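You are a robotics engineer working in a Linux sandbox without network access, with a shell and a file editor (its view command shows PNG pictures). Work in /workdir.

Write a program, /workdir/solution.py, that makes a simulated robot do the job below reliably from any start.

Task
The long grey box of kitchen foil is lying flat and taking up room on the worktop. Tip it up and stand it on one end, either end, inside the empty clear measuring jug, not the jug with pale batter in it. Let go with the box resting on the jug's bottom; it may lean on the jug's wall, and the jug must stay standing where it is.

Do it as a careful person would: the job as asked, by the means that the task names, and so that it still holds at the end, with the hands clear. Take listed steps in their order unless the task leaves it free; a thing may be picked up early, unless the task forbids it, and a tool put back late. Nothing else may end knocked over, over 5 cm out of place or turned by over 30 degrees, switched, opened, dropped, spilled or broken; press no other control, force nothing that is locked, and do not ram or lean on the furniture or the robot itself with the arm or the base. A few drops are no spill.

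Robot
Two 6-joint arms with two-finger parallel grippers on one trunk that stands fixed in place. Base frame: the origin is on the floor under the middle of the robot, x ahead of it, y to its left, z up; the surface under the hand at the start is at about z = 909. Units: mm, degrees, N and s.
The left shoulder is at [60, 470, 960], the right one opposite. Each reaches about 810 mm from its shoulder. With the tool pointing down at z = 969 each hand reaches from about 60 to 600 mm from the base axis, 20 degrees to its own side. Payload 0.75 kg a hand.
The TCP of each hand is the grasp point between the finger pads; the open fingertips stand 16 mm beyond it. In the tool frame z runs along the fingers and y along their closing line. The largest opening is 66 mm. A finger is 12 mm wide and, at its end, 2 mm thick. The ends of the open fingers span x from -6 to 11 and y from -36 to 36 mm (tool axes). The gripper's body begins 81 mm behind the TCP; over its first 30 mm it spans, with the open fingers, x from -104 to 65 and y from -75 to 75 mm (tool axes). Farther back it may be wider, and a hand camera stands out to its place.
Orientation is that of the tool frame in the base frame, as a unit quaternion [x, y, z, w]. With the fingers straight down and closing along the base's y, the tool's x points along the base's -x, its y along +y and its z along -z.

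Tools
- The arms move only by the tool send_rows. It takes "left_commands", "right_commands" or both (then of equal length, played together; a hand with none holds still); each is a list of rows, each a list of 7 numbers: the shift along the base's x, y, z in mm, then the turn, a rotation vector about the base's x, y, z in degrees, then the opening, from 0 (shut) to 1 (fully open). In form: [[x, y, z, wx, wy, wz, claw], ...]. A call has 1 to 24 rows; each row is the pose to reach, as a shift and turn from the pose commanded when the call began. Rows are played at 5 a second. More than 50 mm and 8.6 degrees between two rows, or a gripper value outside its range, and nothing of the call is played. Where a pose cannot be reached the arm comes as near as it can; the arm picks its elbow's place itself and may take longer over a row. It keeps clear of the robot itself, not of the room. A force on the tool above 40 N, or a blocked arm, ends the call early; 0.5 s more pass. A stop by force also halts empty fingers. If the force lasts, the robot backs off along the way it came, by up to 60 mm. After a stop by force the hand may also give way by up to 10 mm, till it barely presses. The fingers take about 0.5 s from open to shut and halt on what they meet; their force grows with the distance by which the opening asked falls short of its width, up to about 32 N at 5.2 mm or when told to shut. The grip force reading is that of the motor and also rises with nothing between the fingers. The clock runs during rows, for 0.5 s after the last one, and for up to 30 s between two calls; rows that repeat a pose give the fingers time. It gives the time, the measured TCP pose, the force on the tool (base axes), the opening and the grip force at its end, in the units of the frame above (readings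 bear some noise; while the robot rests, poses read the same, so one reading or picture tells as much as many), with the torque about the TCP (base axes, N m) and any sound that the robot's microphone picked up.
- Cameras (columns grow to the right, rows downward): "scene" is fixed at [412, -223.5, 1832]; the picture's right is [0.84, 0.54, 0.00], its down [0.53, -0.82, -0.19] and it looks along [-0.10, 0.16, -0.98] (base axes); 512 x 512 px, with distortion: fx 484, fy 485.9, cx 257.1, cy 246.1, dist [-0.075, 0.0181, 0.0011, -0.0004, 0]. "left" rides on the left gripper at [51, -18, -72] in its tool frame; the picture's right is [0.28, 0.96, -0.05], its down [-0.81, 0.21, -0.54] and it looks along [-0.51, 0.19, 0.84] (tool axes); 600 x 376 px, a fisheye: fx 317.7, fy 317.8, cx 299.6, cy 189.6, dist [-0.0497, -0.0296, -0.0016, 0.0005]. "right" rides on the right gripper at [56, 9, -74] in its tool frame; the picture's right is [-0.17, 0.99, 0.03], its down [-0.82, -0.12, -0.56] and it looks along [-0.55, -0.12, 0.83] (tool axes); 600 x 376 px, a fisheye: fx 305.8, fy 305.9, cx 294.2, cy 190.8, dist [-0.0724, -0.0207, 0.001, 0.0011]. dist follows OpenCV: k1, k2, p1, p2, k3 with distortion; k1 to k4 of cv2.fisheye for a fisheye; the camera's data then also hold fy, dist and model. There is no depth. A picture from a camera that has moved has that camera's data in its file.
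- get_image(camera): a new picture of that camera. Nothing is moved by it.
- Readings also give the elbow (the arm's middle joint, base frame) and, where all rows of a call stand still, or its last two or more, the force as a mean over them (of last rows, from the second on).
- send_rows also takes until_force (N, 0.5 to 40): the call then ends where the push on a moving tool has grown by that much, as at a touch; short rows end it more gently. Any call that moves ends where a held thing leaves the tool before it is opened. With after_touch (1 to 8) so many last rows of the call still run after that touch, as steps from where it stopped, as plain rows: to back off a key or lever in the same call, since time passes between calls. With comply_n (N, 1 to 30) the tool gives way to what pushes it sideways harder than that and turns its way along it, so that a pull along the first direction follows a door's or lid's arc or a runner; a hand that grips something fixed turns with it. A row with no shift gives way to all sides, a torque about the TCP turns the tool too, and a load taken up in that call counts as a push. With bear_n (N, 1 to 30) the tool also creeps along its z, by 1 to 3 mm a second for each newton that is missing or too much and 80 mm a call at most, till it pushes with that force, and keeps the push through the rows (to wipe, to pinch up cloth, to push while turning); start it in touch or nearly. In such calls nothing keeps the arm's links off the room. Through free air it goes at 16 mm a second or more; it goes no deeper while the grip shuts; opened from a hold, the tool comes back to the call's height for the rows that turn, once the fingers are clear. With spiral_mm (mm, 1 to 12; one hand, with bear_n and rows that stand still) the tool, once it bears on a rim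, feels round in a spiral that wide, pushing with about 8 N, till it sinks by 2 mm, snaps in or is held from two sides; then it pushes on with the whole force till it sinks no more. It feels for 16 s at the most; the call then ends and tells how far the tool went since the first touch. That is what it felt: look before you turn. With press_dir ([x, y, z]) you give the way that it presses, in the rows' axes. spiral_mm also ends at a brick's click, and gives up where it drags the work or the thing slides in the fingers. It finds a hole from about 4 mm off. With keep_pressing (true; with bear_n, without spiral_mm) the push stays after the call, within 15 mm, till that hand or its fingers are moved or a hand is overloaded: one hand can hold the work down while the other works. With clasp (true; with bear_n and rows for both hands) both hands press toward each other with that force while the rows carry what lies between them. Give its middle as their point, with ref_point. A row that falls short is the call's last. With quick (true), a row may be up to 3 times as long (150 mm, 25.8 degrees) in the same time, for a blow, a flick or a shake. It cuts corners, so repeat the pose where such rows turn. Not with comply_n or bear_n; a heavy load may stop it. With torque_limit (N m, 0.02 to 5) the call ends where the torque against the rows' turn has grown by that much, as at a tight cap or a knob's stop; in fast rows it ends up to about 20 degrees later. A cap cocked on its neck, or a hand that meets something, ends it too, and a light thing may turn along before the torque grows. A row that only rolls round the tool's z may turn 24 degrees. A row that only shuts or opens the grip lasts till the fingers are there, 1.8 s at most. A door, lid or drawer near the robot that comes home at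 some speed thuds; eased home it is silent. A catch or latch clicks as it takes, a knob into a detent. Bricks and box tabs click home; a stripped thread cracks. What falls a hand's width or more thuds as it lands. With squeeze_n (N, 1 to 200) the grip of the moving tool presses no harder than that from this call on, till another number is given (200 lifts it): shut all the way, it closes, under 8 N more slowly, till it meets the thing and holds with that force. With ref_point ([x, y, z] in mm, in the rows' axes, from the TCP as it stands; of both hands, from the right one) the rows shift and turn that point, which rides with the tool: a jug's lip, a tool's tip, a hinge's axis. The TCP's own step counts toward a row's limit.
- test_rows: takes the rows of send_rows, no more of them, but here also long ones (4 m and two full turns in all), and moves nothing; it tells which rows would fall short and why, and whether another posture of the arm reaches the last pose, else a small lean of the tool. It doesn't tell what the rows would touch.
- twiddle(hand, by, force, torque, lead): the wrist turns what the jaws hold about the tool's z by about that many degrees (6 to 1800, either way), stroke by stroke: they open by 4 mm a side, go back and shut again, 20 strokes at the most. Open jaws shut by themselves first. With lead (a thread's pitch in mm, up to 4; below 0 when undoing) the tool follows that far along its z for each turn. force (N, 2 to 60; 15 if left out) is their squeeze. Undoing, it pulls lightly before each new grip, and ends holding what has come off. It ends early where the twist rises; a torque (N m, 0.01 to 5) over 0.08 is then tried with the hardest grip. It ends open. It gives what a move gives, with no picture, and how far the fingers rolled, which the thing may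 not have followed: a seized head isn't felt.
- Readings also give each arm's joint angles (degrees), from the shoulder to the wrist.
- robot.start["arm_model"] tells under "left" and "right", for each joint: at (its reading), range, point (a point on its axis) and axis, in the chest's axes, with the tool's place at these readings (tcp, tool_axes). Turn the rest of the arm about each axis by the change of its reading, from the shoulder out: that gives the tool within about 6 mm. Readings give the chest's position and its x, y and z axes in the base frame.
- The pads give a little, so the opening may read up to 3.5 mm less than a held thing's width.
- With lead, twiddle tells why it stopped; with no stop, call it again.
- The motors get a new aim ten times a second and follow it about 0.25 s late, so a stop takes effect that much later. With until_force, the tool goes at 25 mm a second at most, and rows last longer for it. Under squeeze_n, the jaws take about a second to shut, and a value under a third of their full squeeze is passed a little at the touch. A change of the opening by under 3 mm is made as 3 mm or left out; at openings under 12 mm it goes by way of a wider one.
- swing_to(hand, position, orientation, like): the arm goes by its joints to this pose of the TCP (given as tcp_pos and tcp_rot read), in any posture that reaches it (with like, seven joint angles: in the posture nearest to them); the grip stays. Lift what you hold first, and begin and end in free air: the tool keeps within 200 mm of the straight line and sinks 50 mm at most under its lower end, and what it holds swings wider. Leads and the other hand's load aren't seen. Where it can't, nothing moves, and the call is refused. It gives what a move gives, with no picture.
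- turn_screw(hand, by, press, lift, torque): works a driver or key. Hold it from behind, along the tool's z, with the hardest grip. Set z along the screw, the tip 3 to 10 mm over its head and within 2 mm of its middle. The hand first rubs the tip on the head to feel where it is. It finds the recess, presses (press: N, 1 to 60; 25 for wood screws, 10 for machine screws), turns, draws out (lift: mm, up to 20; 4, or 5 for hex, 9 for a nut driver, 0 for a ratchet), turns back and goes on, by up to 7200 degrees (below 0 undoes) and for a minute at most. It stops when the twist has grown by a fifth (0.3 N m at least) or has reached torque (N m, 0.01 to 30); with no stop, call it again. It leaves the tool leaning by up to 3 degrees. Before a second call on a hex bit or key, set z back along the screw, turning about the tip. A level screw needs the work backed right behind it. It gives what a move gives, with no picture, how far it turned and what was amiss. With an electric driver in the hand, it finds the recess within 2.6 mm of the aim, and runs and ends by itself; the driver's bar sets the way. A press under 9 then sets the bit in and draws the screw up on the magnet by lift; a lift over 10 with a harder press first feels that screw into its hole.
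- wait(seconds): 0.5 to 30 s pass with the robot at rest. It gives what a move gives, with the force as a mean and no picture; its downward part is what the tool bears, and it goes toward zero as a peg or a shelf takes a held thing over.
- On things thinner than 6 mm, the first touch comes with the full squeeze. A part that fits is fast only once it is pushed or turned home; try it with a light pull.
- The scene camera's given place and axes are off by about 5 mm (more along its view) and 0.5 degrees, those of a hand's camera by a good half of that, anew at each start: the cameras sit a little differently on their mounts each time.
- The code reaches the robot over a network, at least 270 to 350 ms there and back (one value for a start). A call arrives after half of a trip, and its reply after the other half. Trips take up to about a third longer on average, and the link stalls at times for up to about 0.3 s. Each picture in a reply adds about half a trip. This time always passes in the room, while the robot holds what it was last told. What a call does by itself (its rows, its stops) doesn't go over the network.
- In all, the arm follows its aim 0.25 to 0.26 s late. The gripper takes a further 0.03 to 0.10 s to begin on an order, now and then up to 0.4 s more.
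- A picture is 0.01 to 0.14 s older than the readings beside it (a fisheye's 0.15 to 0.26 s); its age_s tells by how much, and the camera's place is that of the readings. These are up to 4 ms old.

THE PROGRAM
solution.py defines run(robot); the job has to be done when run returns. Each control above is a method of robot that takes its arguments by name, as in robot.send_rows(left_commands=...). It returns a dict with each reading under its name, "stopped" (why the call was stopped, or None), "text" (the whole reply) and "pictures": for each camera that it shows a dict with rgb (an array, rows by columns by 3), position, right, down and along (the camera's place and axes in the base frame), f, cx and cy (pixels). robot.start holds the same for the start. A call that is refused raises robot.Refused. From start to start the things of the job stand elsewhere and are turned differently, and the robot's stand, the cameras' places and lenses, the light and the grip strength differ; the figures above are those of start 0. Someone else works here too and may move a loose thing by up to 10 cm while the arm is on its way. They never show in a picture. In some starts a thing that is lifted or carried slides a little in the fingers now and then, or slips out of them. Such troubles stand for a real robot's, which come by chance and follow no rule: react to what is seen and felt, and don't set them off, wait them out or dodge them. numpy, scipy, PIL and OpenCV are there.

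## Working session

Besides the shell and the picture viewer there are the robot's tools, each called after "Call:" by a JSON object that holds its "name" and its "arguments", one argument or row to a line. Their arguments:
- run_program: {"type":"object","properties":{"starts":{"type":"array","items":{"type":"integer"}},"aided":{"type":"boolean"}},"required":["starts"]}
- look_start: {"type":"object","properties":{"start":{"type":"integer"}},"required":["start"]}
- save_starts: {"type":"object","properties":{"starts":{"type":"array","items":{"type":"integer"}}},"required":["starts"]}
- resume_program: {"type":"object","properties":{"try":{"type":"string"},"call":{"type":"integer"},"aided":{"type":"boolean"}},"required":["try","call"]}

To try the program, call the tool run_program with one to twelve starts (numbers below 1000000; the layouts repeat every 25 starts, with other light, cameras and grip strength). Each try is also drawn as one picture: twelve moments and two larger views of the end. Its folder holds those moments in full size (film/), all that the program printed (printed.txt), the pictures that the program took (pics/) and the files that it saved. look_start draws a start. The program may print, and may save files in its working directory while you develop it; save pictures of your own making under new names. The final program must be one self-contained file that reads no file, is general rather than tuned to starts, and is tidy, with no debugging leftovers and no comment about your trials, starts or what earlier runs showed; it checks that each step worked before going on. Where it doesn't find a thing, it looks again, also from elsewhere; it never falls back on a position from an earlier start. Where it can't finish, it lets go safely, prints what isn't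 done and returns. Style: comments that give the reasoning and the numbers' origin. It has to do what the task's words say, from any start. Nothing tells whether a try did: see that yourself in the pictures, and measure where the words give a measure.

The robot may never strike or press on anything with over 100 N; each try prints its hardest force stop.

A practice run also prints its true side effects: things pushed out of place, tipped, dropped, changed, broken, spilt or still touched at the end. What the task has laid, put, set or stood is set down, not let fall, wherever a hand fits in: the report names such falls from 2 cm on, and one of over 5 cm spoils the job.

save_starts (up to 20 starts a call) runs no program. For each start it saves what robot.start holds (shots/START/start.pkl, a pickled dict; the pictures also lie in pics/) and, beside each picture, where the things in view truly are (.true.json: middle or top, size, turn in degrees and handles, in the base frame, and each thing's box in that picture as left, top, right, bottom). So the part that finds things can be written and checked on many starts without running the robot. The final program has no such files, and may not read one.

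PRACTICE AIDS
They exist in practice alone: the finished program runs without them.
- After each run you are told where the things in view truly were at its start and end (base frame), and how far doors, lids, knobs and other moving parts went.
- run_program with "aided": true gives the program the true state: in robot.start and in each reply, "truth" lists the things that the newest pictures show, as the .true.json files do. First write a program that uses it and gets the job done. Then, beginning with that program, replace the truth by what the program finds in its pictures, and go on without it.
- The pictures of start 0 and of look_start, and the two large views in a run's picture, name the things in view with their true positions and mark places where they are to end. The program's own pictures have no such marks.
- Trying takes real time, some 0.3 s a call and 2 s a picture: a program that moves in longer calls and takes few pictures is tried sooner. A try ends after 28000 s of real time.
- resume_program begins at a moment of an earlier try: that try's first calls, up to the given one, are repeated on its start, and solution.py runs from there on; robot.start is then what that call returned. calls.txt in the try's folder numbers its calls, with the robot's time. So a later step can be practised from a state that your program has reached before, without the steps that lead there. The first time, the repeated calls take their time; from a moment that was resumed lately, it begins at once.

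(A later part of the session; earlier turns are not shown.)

```bash
cd /workdir && wc -l parts/* && cat parts/p5_plan.py
```

```text
  186 parts/p1_base.py
  257 parts/p2_scene.py
  260 parts/p3_fit.py
  192 parts/p4_arm.py
  219 parts/p5_plan.py
  276 parts/p6_job.py
 1390 total


# ---------------------------------------------------------------- planning

# The hand's outside in the tool's frame.  The open fingers widen toward their root.
FINGERS = np.concatenate([lattice((-x, x), (-y, y), [z]) for x, y, z in
                          ((8, 36, 16), (10, 41, 0), (15, 47, -20), (21, 57, -45), (27, 63, -70))])
HAND = np.concatenate([lattice((-30, 0, 30), range(-75, 76, 25), (-81, -105)),          # the fingers' rail
                       lattice((-120, -90, -60), (-28, 0, 28), (-85, -140)),            # bracket
                       lattice([65], (-30, 0, 30), (-65, -90)),                         # camera
                       lattice((-30, 30), (-30, 30), range(-230, -139, 30))])           # wrist

# The upright box is carried this high over the worktop and over the jug's rim.  The arm's sag,
# the error of its readings and a slide in the fingers may each take 10 mm of it.
CLEARANCE = 40.0
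RIM_HEIGHT = JUG.height - JUG_FLOOR              # heights in the jug count from its bottom
ENTRY_HEIGHT = RIM_HEIGHT + CLEARANCE
FAR_LOOK, NEAR_LOOK = 110, 55                    # the hand looks from these distances before it grips

# 'hold' is the box's pose in the tool's frame, with its x toward the gripped end and its z
# toward the hand.  'path' starts at the grasp; it either tips the box up or just fetches it.
Plan = namedtuple("Plan", "arm hold path tips")
Entry = namedtuple("Entry", "facing lean")


class Room:
    """The worktop with what stands on it, for rating paths of the hand."""

    STEP = 6.0

    def __init__(self, survey, jug, box, margin, misses=()):
        self.misses = misses                     # grasps that came to nothing: their like is rated lower
        free = survey.heights(self.STEP, jug, box, margin)[..., None] <= np.arange(0, 250, self.STEP)
        self.gaps = (ndimage.distance_transform_edt(free) - 0.5) * self.STEP
        self.z, self.front, self.inset = survey.z, survey.front, survey.inset
        self.box, self.shift = box, np.zeros(3)

    def align(self, box, z):
        """Make the map go with an arm's readings, by the box and the worktop as its camera sees them."""
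        self.z, shift = z, (box[:3, 3] - self.box[:3, 3]) * (1, 1, 0)
        if np.linalg.norm(shift) < 30:           # the cameras differ by less: else the box has moved
            self.shift = shift

    def gap(self, points):
        index = (points.reshape(-1, 3) - self.shift - (AREA[0], AREA[2], self.z)) / self.STEP
        return ndimage.map_coordinates(self.gaps, index.T, order=1, mode="nearest").min()

    def cost(self, arm, tools, hold=None):
        """Zero for a path with room to spare, a few units for a tight one, else infinite."""
        joints = arm.inverse(tools)
        ease = arm.slack(joints) / (20, 10, 25, 20, 12, 20)
        if ease.min() < 0 or np.abs(np.diff(joints, axis=0)).max(initial=0) > 40:
            return np.inf
        elbow, wrist, _ = arm.links(joints)
        forearm = np.linspace(elbow, wrist, 8, axis=1) - 35 * UP
        body = np.concatenate([carry(tools, HAND), forearm], axis=1)
        fingers = carry(tools, FINGERS)
        gap = min(self.gap(body), self.gap(fingers), body[..., 2].min() - self.z - 10)
        if gap < 0 or fingers[..., 2].min() < self.z:
            return np.inf
        if hold is not None:
            gap = min(gap, self.gap(carry(tools @ hold, BOX_SKIN)))
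        # 30 mm covers the errors of the camera and of the readings together.
        return (np.clip(1 - ease, 0, 1) ** 2).sum() + 4 * max(1 - gap / 30, 0) ** 2


def cheapest(options):
    """The (cost, item) with the least cost; the item is None if none is possible."""
    return min([(np.inf, None), *options], key=lambda option: option[0])


def approach(arm, tool, distances):
    """Poses at these distances from a grasp: back along the fingers, and beyond the far look upward.

    They lean outward as the shoulder lifts them, since an upright tool reaches less far higher up.
    """
    distances = np.asarray(distances, float)[:, None]
    back = np.maximum(distances - FAR_LOOK, 0) * UP - np.minimum(distances, FAR_LOOK) * tool[:3, 2]
    out = tool[:3, 3] - arm.shoulder
    lean = np.degrees(back[:, 2:] / np.linalg.norm(out)) * heading(bearing(out) - 90)
    return pose(tool[:3, 3] + back, turn(lean) @ tool[:3, :3])


def tipping(box, z, slide, facing):
    """Poses of the box as its +x end rises till it is upright, with the hand facing a bearing.

    The pads cannot hold the box level by one end, so the other end stays on the worktop at
    first.  It slides along the strip that the box lay on, which is known to be free.
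    """
    share = np.linspace(0, 1, 19)[:, None]
    along = box[:3, 0]
    rise = np.degrees(np.arccos(min(1, along[2]))) * heading(bearing(along) - 90)
    roll = (facing - bearing(-turn(rise) @ box[:3, 2]) + 180) % 360 - 180
    axes = turn(share * rise) @ box[:3, :3] @ turn(share * (roll, 0, 0))
    ends = box[:3, 3] - along * BOX_LENGTH / 2 + share * slide * along * (1, 1, 0)
    boxes = pose(ends + axes[..., 0] * BOX_LENGTH / 2, axes)
    lowest = carry(boxes, BOX_SKIN)[..., 2].min(axis=1)
    boxes[:, 2, 3] += z + CLEARANCE * share[:, 0] ** 2 - lowest
    return boxes


def descent(arm, jug, entry, heights):
    """Poses of the box with its lower end on the jug's axis, at these heights over its bottom.

    High up it may lean toward the shoulder, which stretches the reach; it lands upright.
    """
    heights = np.asarray(heights, float)[:, None]
    out, back = bearing(jug - arm.shoulder), -heading(entry.facing)
    lean = entry.lean * np.clip((heights - 30) / (ENTRY_HEIGHT - 30), 0, 1)
    axes = turn(lean * heading(out - 90)) @ np.column_stack([UP, np.cross(back, UP), back])
    return pose(jug + UP * (JUG_FLOOR + heights) + axes[..., 0] * BOX_LENGTH / 2, axes)


def beside(over, box):
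    """The pose over the jug, drawn back toward the box till it is 50 mm clear of the spout."""
    back = (lower_end(box) - lower_end(over)) * (1, 1, 0)
    return pose(unit(back) * min(np.linalg.norm(back), SPOUT + 50 + BOX_WIDTH / 2)) @ over


def retreat(tool):
    """Back along the fingers till they are clear of a box that leans their way, then up as well."""
    clear = tool @ pose((0, 0, -50))
    away = pose(60 * UP) @ tool @ pose((0, 0, -130))
    return np.concatenate([straight(tool, clear, 15, 5), straight(clear, away, 30, 5)])


def plan_entry(room, arm, hold, tool, jug):
    """How best to face and lean the upright box on its way from this tool pose into the jug."""
    grasp, options = np.linalg.inv(hold), []
    # Facing straight away from the shoulder would straighten the wrist.
    for aside, lean in product((-38, -28, -20, 20, 28, 38), (0, 6, 12, 18, 24)):
        entry = Entry(bearing(jug - arm.shoulder) + aside, lean)
        boxes = descent(arm, jug, entry, np.linspace(ENTRY_HEIGHT, 0, 10))
        before, down = beside(boxes[0], tool @ hold) @ grasp, boxes @ grasp
        across = np.concatenate([tool[None], straight(tool, before, 25, 6),
                                 straight(before, down[0], 25, 6)])
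        cost = room.cost(arm, across, hold)
        if cost < np.inf:
            cost += room.cost(arm, np.concatenate([down, retreat(down[-1])]))
        options.append((cost + (lean / 30) ** 2, entry))
    return cheapest(options)


def plan_tipping(room, arm, box, hold, jug):
    """The best tool path that stands the box up, ending near the jug and with little twist."""
    options = []
    for slide, aside in product((0, 60, 120, 180), (-50, -35, -22, 22, 35, 50)):
        spot = lower_end(box) + slide * box[:3, 0] * (1, 1, 0)
        tools = tipping(box, room.z, slide, bearing(spot - arm.shoulder) + aside) @ np.linalg.inv(hold)
        effort = apart(tools[0], tools[-1])[1] / 200 + np.linalg.norm(spot - jug) / 1000
        options.append((room.cost(arm, tools, hold) + effort, tools))
    return cheapest(options)


def sweeps(arm, tool, box):
    """Whether the hand comes within 25 mm of the box on its swing from rest to this pose."""
    swing = np.linalg.inv(box) @ arm.forward(np.linspace(arm.rest, arm.inverse(tool), 30))
    return (np.abs(carry(swing, np.concatenate([HAND, FINGERS]))) < BOX_HALF + 25).all(axis=-1).any()


def grasps(room, arms, box, offsets, near):
    """The grasps that can be reached, as (cost, offset, arm, box, hold); 'near' keeps to a pose's like.

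    Taking the box 4 mm short of its axis keeps the fingertips off the worktop.
    """
    for arm, end, roll, offset, tilt in product(arms, (0, 180), (0, 90, 180, 270),
                                                offsets, (-8, 0, 10, 20, 30, 42)):
        named = box @ pose(axes=euler("ZX", end, roll))
        grasp = pose((offset, 0, 4), euler("YX", tilt, 180))
        on_top = max(named[2, 0], named[2, 2]) > 0.5             # the gripped end or the hand's side
        if not on_top or (near is not None and apart(named @ grasp, near)[1] > 60):
            continue
        tools = approach(arm, named @ grasp, (0, 25, NEAR_LOOK, FAR_LOOK))
        cost = room.cost(arm, tools) + abs(tilt) / 25
        if cost < np.inf and not sweeps(arm, tools[-1], box):
            misses = sum(np.all(np.less(apart(tools[0], miss), 35)) for miss in room.misses)
            yield cost + 2 * misses, offset, arm, named, np.linalg.inv(grasp)


def plan_lift(room, arms, box, jug, near=None):
    """The grasp and the tipping from which the whole job goes best.

    Gripped 70 mm from its middle, the box has 50 mm to slide and the fingers end 50 mm above the rim.
    """
    options = [(cost + (70 - offset) / 20, *rest)
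               for cost, offset, *rest in grasps(room, arms, box, (40, 55, 70), near)]
    best = (np.inf, None)
    for cost, arm, named, hold in sorted(options, key=lambda option: option[0]):
        if cost >= best[0]:
            break
        more, path = plan_tipping(room, arm, named, hold, jug)
        if cost + more < best[0]:
            cost += more + plan_entry(room, arm, hold, path[-1], jug)[0]
            best = cheapest([best, (cost, Plan(arm, hold, path, True))])
    return best


def plan_fetch(room, arms, box, jug, near):
    """Any grasp that slides a hemmed-in box 70 mm over the worktop, to where it lifts better."""
    options = []
    holds = sorted(grasps(room, arms, box, range(-100, 101, 20), near), key=lambda grasp: grasp[0])[:10]
    for way in heading(np.arange(0, 360, 45.0)):
        shifts = pose(np.linspace(0, 70, 8)[:, None] * way)
        swept = carry(shifts[2:] @ box, BOX_SKIN)
        if holds and room.gap(swept) > 0 and room.inset(swept).min() > 10:
            later = plan_lift(room, arms, shifts[-1] @ box, jug)[0]
            for cost, _, arm, named, hold in holds:
                path = shifts @ named @ np.linalg.inv(hold)
                options.append((cost + room.cost(arm, path) + later + 1, Plan(arm, hold, path, False)))
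    return cheapest(options)


def plan_job(room, arms, box, jug, near=None):
    cost, plan = plan_lift(room, arms, box, jug, near)
    if cost > 5:                                 # as where the hand passes things by under 10 mm
        cost, plan = cheapest([(cost, plan), plan_fetch(room, arms, box, jug, near)])
    if plan is None:
        raise Trouble("no hand can take the box from where it is to the jug")
    return plan
```

```bash
cd /workdir && cat parts/p6_job.py
```

```text
# ---------------------------------------------------------------- the job

class Watch:
    """The idle hand's camera, set to see the jug and the box above it from the side."""

    # From here the jug's foot and the raised box's top are 66 degrees apart; the picture has 68.
    DISTANCE, HEIGHT, AIM = 330.0, 330.0, 225.0

    def __init__(self, arm, room, jug):
        self.arm, self.jug = arm, jug
        for aside in (0, -18, 18, -35, 35):
            tool = self.aimed(bearing(arm.shoulder - jug) + aside)
            if room.cost(arm, tool[None]) < np.inf:
                arm.swing(arm.inverse(tool))
                arm.robot.wait(seconds=1.5)      # the pictures are compared, so it must be at rest
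                self.empty, _ = arm.look()
                self.error, self.match = fit_jug(self.empty, jug)
                if self.match > JUG_MATCH:
                    return
        raise Trouble(f"the {arm.side} hand's camera does not see the jug")

    def aimed(self, side):
        """The tool pose from which the camera, at this bearing from the jug, has it between the fingers."""
        def axes(z, x):
            y = unit(np.cross(z, x))
            return np.column_stack([np.cross(y, unit(z)), y, unit(z)])
        eye = self.jug + self.DISTANCE * heading(side) + self.HEIGHT * UP
        camera, along = self.arm.mount[:3, 3], self.arm.mount[:3, 2]
        sight = along * (1, 0, 1) - unit(camera) * (0, 1, 0)
        wanted = axes(self.jug + self.AIM * UP - eye, -UP)
        return pose(eye, wanted @ axes(sight, (1, 0, 0)).T) @ pose(-camera)

    def box(self, near, lean=4.0):
        """The pose of the box, measured against the jug; None if two pictures don't show both."""
        for _ in range(2):
            view, _ = self.arm.look()
            view.pose = np.linalg.inv(self.error) @ view.pose
            edges = Edges(view)
            # The jug has to be within 10 mm of its place.  The box hides up to a third of its outline.
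            places = pose(self.jug + lattice(*[np.arange(-9, 10, 1.5)] * 2, [0]))
            if edges.match(jug_outline(view.eye - self.jug), places).max() > 0.55 * self.match:
                edges.keep_new(self.empty)
                box = fit_upright_box(edges, near, lean)
                if box is not None:
                    return box
        return None


class Job:
    """The steps of the job, and what is known between them."""

    def __init__(self, robot):
        self.robot = robot
        # The last two come from fits that have nothing to go on.
        self.setbacks = (Trouble, robot.Refused, ValueError, cv2.error)
        self.arms = [Arm(robot, side) for side in ("right", "left")]
        self.arm = None                          # the hand that is at the box
        self.room = self.jug = self.watch = None
        self.misses = []                         # tool poses of the grasps that got no hold of the box
        self.hold = None                         # the box in the tool's frame, by that hand's camera
        self.seen_hold = None                    # the same by the watch, with the readings' error in it
        self.entry = self.goal = None            # the box's way into the jug, and its pose there

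    def attempt(self):
        """One go at the job.  A box that is hemmed in is only fetched to a better place."""
        self.park()
        plan = self.pick(self.find())
        self.arm.follow(plan.path[1:])
        if plan.tips:
            self.bring_over_jug()
            self.lower()
        self.let_go()

    def park(self):
        self.watch = self.goal = None
        for arm in self.arms:
            arm.park()

    def survey(self):
        return Survey(View(self.robot.get_image(camera="scene")["pictures"]["scene"]), WORKTOP_GUESS)

    def find(self):
        """Find the jug and map the worktop; returns the box."""
        margin = 9                               # takes in the box's shadow and glossy sides
        for _ in range(3):
            survey = self.survey()
            box, jug = survey.box(), survey.empty_jug()
            if box is not None and jug is not None:
                break
        else:
            # The hands' cameras seek what the scene camera misses.
            others = [Survey(view, survey.z, front=survey.front) for arm in self.arms for view in arm.pan()]
            if box is None:
                box, margin = spot_lying_box(others), 45
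            if box is None:
                raise Trouble("no camera shows the foil box on the worktop")
            if jug is None:
                jug = spot_empty_jug(others)
            if jug is None:
                raise Trouble("no camera shows the empty jug")
        self.room, self.jug = Room(survey, jug, box, margin, tuple(self.misses)), jug
        return box

    def aim(self, plan, distance, doubt):
        """Look at the box from this far before the grasp; returns a new plan and the old one's error."""
        arm, expected = self.arm, plan.path[0] @ plan.hold
        arm.move(approach(arm, plan.path[0], [distance])[0], within=6)
        view, tool = arm.look()
        if expected[2, 0] > 0.5:
            box, height = fit_upright_box(Edges(view), expected, lean=3), BOX_LENGTH
        else:
            box, height = fit_lying_box(view, tool[:3, 3], expected, self.room.front), BOX_WIDTH
        off = np.inf if box is None else apart(box, expected)[0]
        if off > doubt:
            raise Trouble("the box is no longer where it was")
        self.jug[2] = box[2, 3] - height / 2
        self.room.align(box, self.jug[2])
        return plan_job(self.room, [arm], box, self.jug, near=plan.path[0]), off

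    def pick(self, box):
        """Grip the box, guided by the hand's camera; returns the plan that goes with the grip."""
        plan = plan_job(self.room, self.arms, box, self.jug)
        self.arm = arm = plan.arm
        self.misses.append(plan.path[0])
        above = approach(arm, plan.path[0], np.linspace(FAR_LOOK + 80, FAR_LOOK, 9))
        arm.swing(arm.inverse(next(tool for tool in above if arm.reaches(tool[None]))))
        # At the far look the hand is still high enough to go sideways after the box.
        plan, _ = self.aim(plan, FAR_LOOK, doubt=70)
        arm.move(approach(arm, plan.path[0], [FAR_LOOK - 20])[0], within=10)
        for _ in range(3):
            plan, off = self.aim(plan, NEAR_LOOK, doubt=25)
            if off < 5:                          # half of what the open fingers spare on each side
                break
        else:
            raise Trouble("the looks at the box do not agree")
        # Fingertips that miss the box's sides would meet its top 35 mm before the grasp.
        down = approach(arm, plan.path[0], range(48, 10, -1))
        arm.move(down[0], within=3)
        if arm.feel(down):
            raise Trouble("the fingers met something on their way down")
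        arm.move(plan.path[0], within=4)
        arm.grip(0.0)
        if not arm.holds_box:
            raise Trouble("the fingers did not close on the box")
        self.hold, self.misses = plan.hold, []
        return plan

    def check_hold(self):
        """See that the box is still in the fingers, and how far it has slid."""
        if not self.arm.holds_box:
            raise Trouble("the box has slipped out of the fingers")
        hold = fit_held_box(*self.arm.look(), self.hold)
        self.hold = self.seen_hold = self.hold if hold is None else hold
        # Half of the 50 mm that it had to slide is kept in reserve.
        if (np.linalg.inv(self.hold)[:3, 3] > BOX_HALF - (28, 0, 0)).any():
            raise Trouble("the box has slid too far in the fingers")

    def choose_entry(self):
        _, self.entry = plan_entry(self.room, self.arm, self.seen_hold, self.arm.tool, self.jug)
        if self.entry is None:
            raise Trouble("the box can't be brought into the jug as it is held")
        self.goal = descent(self.arm, self.jug, self.entry, [0])[0]

    def way_in(self, heights):
        """Tool poses that have the box's lower end on the jug's axis at these heights."""
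        return descent(self.arm, self.jug, self.entry, heights) @ np.linalg.inv(self.seen_hold)

    def bring_over_jug(self):
        arm = self.arm
        self.check_hold()
        # The arm may hide the jug by now; one seen farther off than things get moved is the other jug.
        jug = self.survey().empty_jug()
        if jug is not None and 20 < np.linalg.norm((jug - self.jug)[:2]) < 130:
            raise Trouble("the jug is no longer where it was")
        self.watch = Watch(next(other for other in self.arms if other is not arm), self.room, self.jug)
        self.choose_entry()
        over = descent(arm, self.jug, self.entry, [ENTRY_HEIGHT])[0]
        arm.move(beside(over, arm.tool @ self.hold) @ np.linalg.inv(self.hold), within=8)
        self.check_hold()
        arm.move(self.way_in([ENTRY_HEIGHT])[0], within=8)
        self.measure()

    def measure(self):
        """Take the hold from the watching camera; returns how far the lower end is off the jug's axis."""
        # Each fit starts from the hand's own view of the hold, so that errors don't add up.
        box = self.watch.box(self.arm.tool @ self.hold)
        if box is None:
            raise Trouble("the box is not seen over the jug, or the jug has moved")
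        self.seen_hold = np.linalg.inv(self.arm.tool) @ box
        return np.linalg.norm((lower_end(box) - self.jug)[:2])

    def centre(self, height):
        """Bring the lower end onto the jug's axis.  Its corners have 25 mm of play at the rim, 15 below."""
        for _ in range(4):
            down = self.way_in(np.linspace(height, 0, 10))
            if height > RIM_HEIGHT and self.room.cost(self.arm, down) > 2:
                self.choose_entry()              # the measured hold has made the way down tight
            self.arm.move(self.way_in([height])[0], within=4)
            if self.measure() < 9:
                return
        raise Trouble("the box does not come to the middle of the jug")

    def lower(self):
        """Lower the box through the jug's mouth till it rests on the bottom."""
        self.centre(RIM_HEIGHT + 18)
        if self.arm.feel(self.way_in(np.arange(RIM_HEIGHT + 18, RIM_HEIGHT - 25, -1))):
            raise Trouble("the box met the jug's rim")
        self.centre(85)
        self.arm.follow(self.way_in(range(70, 19, -10)))
        # Till 40 mm past the expected touch, the fingers stay above the rim.
        if not self.arm.feel(self.way_in(range(20, -40, -1))):
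            raise Trouble("the box did not meet the jug's bottom")

    def let_go(self):
        """Open the fingers and take the hand away."""
        arm = self.arm
        arm.grip(1.0)
        if arm.width < BOX_WIDTH + 10:
            raise Trouble("the fingers did not open")
        ways = retreat(arm.tool), approach(arm, arm.tool, np.linspace(10, FAR_LOOK, 6))
        arm.follow(next((way for way in ways if arm.reaches(way)), ways[1][:4]))
        arm.park()
        self.arm = None

    def withdraw(self):
        """After a setback: set the box down if it is held, best where it lay, and let go."""
        arm = self.arm
        for set_down in (arm.retrace, arm.retrace, arm.sink) if arm else ():
            try:
                if arm.holds_box:
                    set_down()
                return self.let_go()
            except self.setbacks as why:
                print(f"Setback while letting go: {why}")
        if arm:
            raise Trouble(f"the {arm.side} hand can't be taken clear")

    def is_done(self):
        """Whether the box stands in the jug: one camera has to show it, and none otherwise.

        Inside, it leans by up to 16 degrees: its lower end is then 20 mm off the jug's axis
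        and its top 60 mm.  Outside, both are over 70 mm off.
        """
        if self.goal is None:
            return False
        survey = self.survey()
        from_side, from_above, signs = self.watch.box(self.goal, lean=8), survey.box(), []
        if from_side is not None:
            signs.append(np.linalg.norm(lower_end(from_side) - lower_end(self.goal)) < 45)
        if from_above is not None:
            # Seen at a slant, the standing box may pass for a lying one, so only the line of sight counts.
            sight = unit(from_above[:3, 3] - survey.view.eye)
            signs.append(np.linalg.norm(np.cross(self.goal[:3, 3] - survey.view.eye, sight)) < 70)
        return any(signs) and all(signs)


def run(robot):
    job = Job(robot)
    done = False
    try:
        for _ in range(8):
            try:
                job.attempt()
            except job.setbacks as why:
                print(f"Setback: {why}")
                job.withdraw()
            done = job.is_done()
            if done:
                break
        job.park()
    except job.setbacks as why:
        print(f"Stopped: {why}")
    print("Done: the foil box stands in the empty jug." if done else
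          "Not done: the foil box is not seen standing in the empty jug.")
```

```bash
cd /workdir && ls runs/026_start465 runs/026_start465/pics && cat runs/026_start465/printed.txt; cat dev.py; cat t12.py; cat t32.py; cat build.sh; cat devwrap.py
```

```text
runs/026_start465:
calls.txt
film
film.png
pics
printed.txt
solution.py

runs/026_start465/pics:
000_left.json
000_left.png
000_right.json
000_right.png
000_scene.json
000_scene.png
003_scene.json
003_scene.png
007_right.json
007_right.png
010_right.json
010_right.png
015_scene.json
015_scene.png
016_scene.json
016_scene.png
017_scene.json
017_scene.png
018_scene.json
018_scene.png
019_scene.json
019_scene.png
020_scene.json
020_scene.png
021_scene.json
021_scene.png
Setback: the box is no longer where it was
Setback: no hand can take the box from where it is to the jug
Setback: no hand can take the box from where it is to the jug
Setback: no hand can take the box from where it is to the jug
Setback: no hand can take the box from where it is to the jug
Setback: no hand can take the box from where it is to the jug
Setback: no hand can take the box from where it is to the jug
Setback: no hand can take the box from where it is to the jug
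Not done: the foil box is not seen standing in the empty jug.
import glob,json,pickle,os,time,sys
for f in sorted(glob.glob('/workdir/parts/p*.py')): exec(compile(open(f).read(),f,'exec'))
np.set_printoptions(precision=1,suppress=True,linewidth=200)
SH=sorted(map(int,os.listdir('/workdir/shots')))
def shot(s):
    d=pickle.load(open(f'/workdir/shots/{s}/start.pkl','rb'));T={}
    for k in [k for k in SH if k%25==s%25]:
      for c in ('scene','left','right'):
        for t in json.load(open(f'/workdir/shots/{k}/pics/000_{c}.true.json'))['things']:
            n=t['name'] if 'centre' in t else 'goal'
            if n in T and T[n].get('centre')!=t.get('centre') and 'orange' in n: n+='2'
            T.setdefault(n,t)
    return d,T
def axis_of(t):
    c=np.array(t['centre']);c[2]=t['foot_top_z'][0]
    return c-heading(float(t['yaw']))*14.5 if 'jug' in t['name'] else c
def tile(ims,cols,name='a'):
    h=max(i.shape[0] for i in ims);w=max(i.shape[1] for i in ims);W=np.zeros((h*((len(ims)+cols-1)//cols),w*cols,3),np.uint8)
    for k,i in enumerate(ims):
        if i.ndim==2:i=np.dstack([i]*3)
        W[k//cols*h:k//cols*h+i.shape[0],k%cols*w:k%cols*w+i.shape[1]]=np.clip(i,0,255)
    cv2.imwrite(f'/workdir/pics/{name}.png',W[...,::-1])
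def log(r):
    L=pickle.load(open(f'/workdir/runs/{r}/log.pkl','rb'));return L[0] if isinstance(L,tuple) else L
def tr(rep,name='kitchen foil box',key='centre'):
    return next((t for t in rep['truth'] if t['name']==name and key in t),None)
def tool(rep,side='right'): return pose(rep[side+'_tcp_pos'],Rotation.from_quat(rep[side+'_tcp_rot']).as_matrix())
def draw(v,items,im=None):
    im=np.ascontiguousarray(v.rgb).astype(np.uint8) if im is None else im
    for P,col in items:
        for p in v.project(P):
            if p[0]>-1e3:cv2.circle(im,(int(round(p[0])),int(round(p[1]))),1,col,-1)
    return im
def runs(*pre): return [d[len('/workdir/runs/'):] for p in pre for d in sorted(glob.glob(f'/workdir/runs/{p}*'),key=lambda d:int(d.split('start')[1]))]
def vw(e):
    v=View(e['rep']['pictures'][e['cam']])
    if 'vpose' in e: v.pose=e['vpose']
    return v
def jugtrue(r): return axis_of(shot([k for k in SH if k%25==int(r.split('start')[1])%25][0])[1]['measuring jug'])
LAST={}
_find=Edges.find
def _f(s,*a,**k):
    out=_find(s,*a,**k);LAST['x'],LAST['m']=out;return out
Edges.find=_f
def pmap(f,L):
    import multiprocessing as mp
    with mp.get_context('fork').Pool(2) as P: return P.map(f,L,1)
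cv2.setNumThreads(0)
def box_corners(m=0): return lattice(*[(-1, 1)] * 3) * (BOX_HALF+m)
from dev import *
def one(r):
    L=log(r);d=L[0]['rep'];e=next(e for e in L if e['kind']=='pic' and e['cam']=='scene')
    S=Survey(vw(e),910.);j=S.empty_jug();B,c=S.lying_box();room=Room(S,j,B,9);arms=[Chain(d,k) for k in ('right','left')]
    rng=np.random.default_rng(int(r.split('start')[1]));o=[];bad=[]
    H=S.heights(room.STEP,j,B,9);im=np.dstack([255-H*1.3]*3).astype(np.uint8);im=cv2.resize(im,None,fx=2,fy=2,interpolation=cv2.INTER_NEAREST)
    while len(o)<N:
        M=pose(heading(rng.uniform(0,360))*rng.uniform(50,100))@B
        if room.gap(carry(M,BOX_SKIN))<=0 or S.inset(carry(M,BOX_SKIN)).min()<0:continue
        t=time.time();P=(carry(M,box_corners()[[0,2,6,4]])[:,:2]-(AREA[0],AREA[2]))/3+1
        try: g=plan_job(room,arms,M,j)
        except Trouble: g=None
        if g is None or not g.tips:
            o.append(('none' if g is None else 'fetch')+'(%.0fs)'%(time.time()-t))
            cv2.polylines(im,[P[:,::-1].round().astype(np.int32)],True,(255,0,0) if g is None else (0,0,255));continue
        c2,e=plan_entry(room,g.arm,g.hold,g.path[-1],j)
        o.append('%s%.1f'%('RL'[arms.index(g.arm)].strip('R'),max(room.cost(g.arm,approach(g.arm,g.path[0],(0,25,55,110))),room.cost(g.arm,g.path),c2)))
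    print(r,*o,flush=True);return im[10:230,40:380],sum(x.startswith('none') for x in o),sum(x.startswith('fetch') for x in o)
N=int(sys.argv[1]);rr={int(r.split('start')[1])%25:r for r in runs(*sys.argv[2:])};R=pmap(one,[rr[k] for k in sorted(rr)]);tile([r[0] for r in R],4);print('none',sum(r[1] for r in R)/N/len(R),'fetch',sum(r[2] for r in R)/N/len(R))
from dev import *
ims=[]
for a in sys.argv[1:]:
    r,k=a.split(':');e=[e for e in log(r) if e['kind']=='pic' and e['cam']=='scene'][int(k)]
    v=vw(e);S=Survey(v,910.);b=S.box();j=S.empty_jug()
    print(a,v.eye,'box',None if b is None else b[:3,3],'lying %.2f'%S.lying_box()[1],'standing',[x[:3,3] if np.ndim(x) else x for x in S.standing_box()],'jug',j,[(x.foot[:2],'JT'[x.cone is not JUG],round(float(x.match),2)) for x in S.vessels])
    im=v.rgb.copy()
    if b is not None and j is not None:
        H=S.heights(6.,j,b,9);P=level_grid(935,6.)
        im=draw(v,[(P[(H>lo)&(H<=hi)],c) for lo,hi,c in((0,60,(0,255,0)),(60,110,(0,0,255)),(110,135,(255,0,255)),(135,200,(255,0,0)))])
    ims.append(im)
tile(ims,3)
#!/bin/sh
# build.sh [dev [extra files]]
cd /workdir; cat parts/p*.py > solution.py
if [ "$1" = dev ]; then shift; cat devwrap.py "$@" >> solution.py; fi
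python -c "import solution" && wc -l solution.py


# ================= development logging (not part of the final program)
import pickle as _pk, time as _tm, traceback as _tb
np.set_printoptions(precision=1, suppress=True, linewidth=220)
_LOG = []; _LAST = {}
class _Spy:
    def __init__(s, r): s.r = r; s.start = r.start; s.Refused = r.Refused
    def __getattr__(s, n):
        f = getattr(s.r, n)
        def g(**k):
            rep = f(**k)
            if n == 'get_image':
                _LAST['rep'] = rep; _LAST['cam'] = k['camera']; _LOG.append(dict(kind='pic', cam=k['camera'], rep=rep))
                b = [t for t in rep.get('truth', []) if t['name'] == 'kitchen foil box' and 'centre' in t]
                print('  pic', len(_LOG) - 1, k['camera'], *[(t['centre'], t['yaw'], t['tilt'], t['foot_top_z']) for t in b])
            else:
                side = k.get('hand') or ('left' if 'left_commands' in k else 'right')
                odd = {a: b for a, b in rep.items() if not a.startswith(('left_', 'right_', 'chest')) and 'allow a turn' not in a and a not in ('text', 'time', 'pictures', 'truth', 'stopped')}
                print('  %s %s n%d t%.1f' % (n, side[0], len(k.get(side + '_commands', [])), rep['time']), rep[side + '_tcp_pos'], np.delete(rep[side + '_joint angles'], 2), 'F', rep[side + '_ft_force'], 'w', rep[side + '_grip_width'], rep['stopped'] or '', odd or '')
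                if rep['stopped'] or odd: print('ODD', [l for l in rep['text'].splitlines() if not l.startswith(('left_', 'right_', 'chest'))])
            return rep
        return g
def _show(T):
    return None if T is None else (T[:3, 3], turn_of(Rotation.from_matrix(T[:3, :3]).as_matrix()))
def _wrap(name):
    f = globals()[name]
    def g(*a, **k):
        t = _tm.time(); out = f(*a, **k)
        v = a[0].view if isinstance(a[0], Edges) else a[0]
        _LOG.append(dict(kind=name, cam=_LAST['cam'], rep=_LAST['rep'], vpose=v.pose.copy(), args=[x for x in a[1:] if not isinstance(x, (View, Edges))], kw=k, out=out))
        ref = {'fit_held_box': lambda: out @ np.linalg.inv(a[2]), 'fit_upright_box': lambda: pose(lower_end(out) - lower_end(a[1]), out[:3, :3] @ a[1][:3, :3].T),
               'fit_jug': lambda: pose(carry(out[0], a[1][None])[0] - a[1], out[0][:3, :3])}.get(name, lambda: out)
        print(name, None if out is None else '%s %s' % _show(ref()), 'match %.2f' % _LAST.get('match', -1), 't %.1f' % (_tm.time() - t))
        return out
    globals()[name] = g
for _n in [n for n in list(globals()) if n.startswith('fit_')]: _wrap(_n)
_find = Edges.find
def _f(s, *a, **k):
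    out = _find(s, *a, **k); _LAST['match'] = out[1]; return out
Edges.find = _f
_follow = Arm.follow
def _fo(s, tools, **k):
    q0, w0, s0 = s.joints, s.way, s.sent
    _follow(s, tools, **k); _LOG.append(dict(kind='move', side=s.side, q0=q0, w0=w0, s0=s0, path=s.inverse(tools), q=s.joints, way=s.way, sent=s.sent, held=s.holds_box, kw=k)); print('    err', s.tool[:3, 3] - tools[-1][:3, 3], 'way', s.way, 'q-sent', s.joints - s.sent)
Arm.follow = _fo
_grip = Arm.grip
def _g(s, o):
    _grip(s, o)
    if o == 0 and s.holds_box: s.look(); _LOG[-1]['tag'] = 'gripped'
Arm.grip = _g
_feel = Arm.feel
def _fe(s, tools):
    n = len(_LOG); out = _feel(s, tools); way = unit(tools[-1, :3, 3] - tools[0, :3, 3])
    print('FEEL', out, *['%.0f' % ((s.forward(e['q']) - s.forward(e['q0']))[:3, 3] @ way) for e in _LOG[n:]]); return out
Arm.feel = _fe
_pg = plan_job
def plan_job(room, arms, box, jug, **k):
    t = _tm.time(); g = _pg(room, arms, box, jug, **k)
    G = np.linalg.inv(g.hold); c, e = plan_entry(room, g.arm, g.hold, g.path[-1], jug) if g.tips else (0, None)
    print('PLAN', g.arm.side, box[:3, 3], 'jug', jug, 't %.1f' % (_tm.time() - t), 'end %d s %.0f tilt %d' % (bearing((g.path[0] @ g.hold)[:3, 0]), G[0, 3], round(np.degrees(np.arcsin(-G[0, 2])))), 'costs %.1f %.1f %.1f' % (room.cost(g.arm, approach(g.arm, g.path[0], (0, 25, 55, 110))), room.cost(g.arm, g.path, g.hold), c), 'facing %.0f lean %d' % tuple(e[:2]) if e else 'FETCH')
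    return g
_run = run
def run(robot):
    t = _tm.time()
    try: _run(_Spy(robot))
    except Exception: print(_tb.format_exc()); print('FAILED WITH EXCEPTION')
    finally:
        _pk.dump(([dict(kind='start', rep=robot.start)] + _LOG), open('log.pkl', 'wb')); print('real time %.0f' % (_tm.time() - t)); print(' ' * 3000)
```

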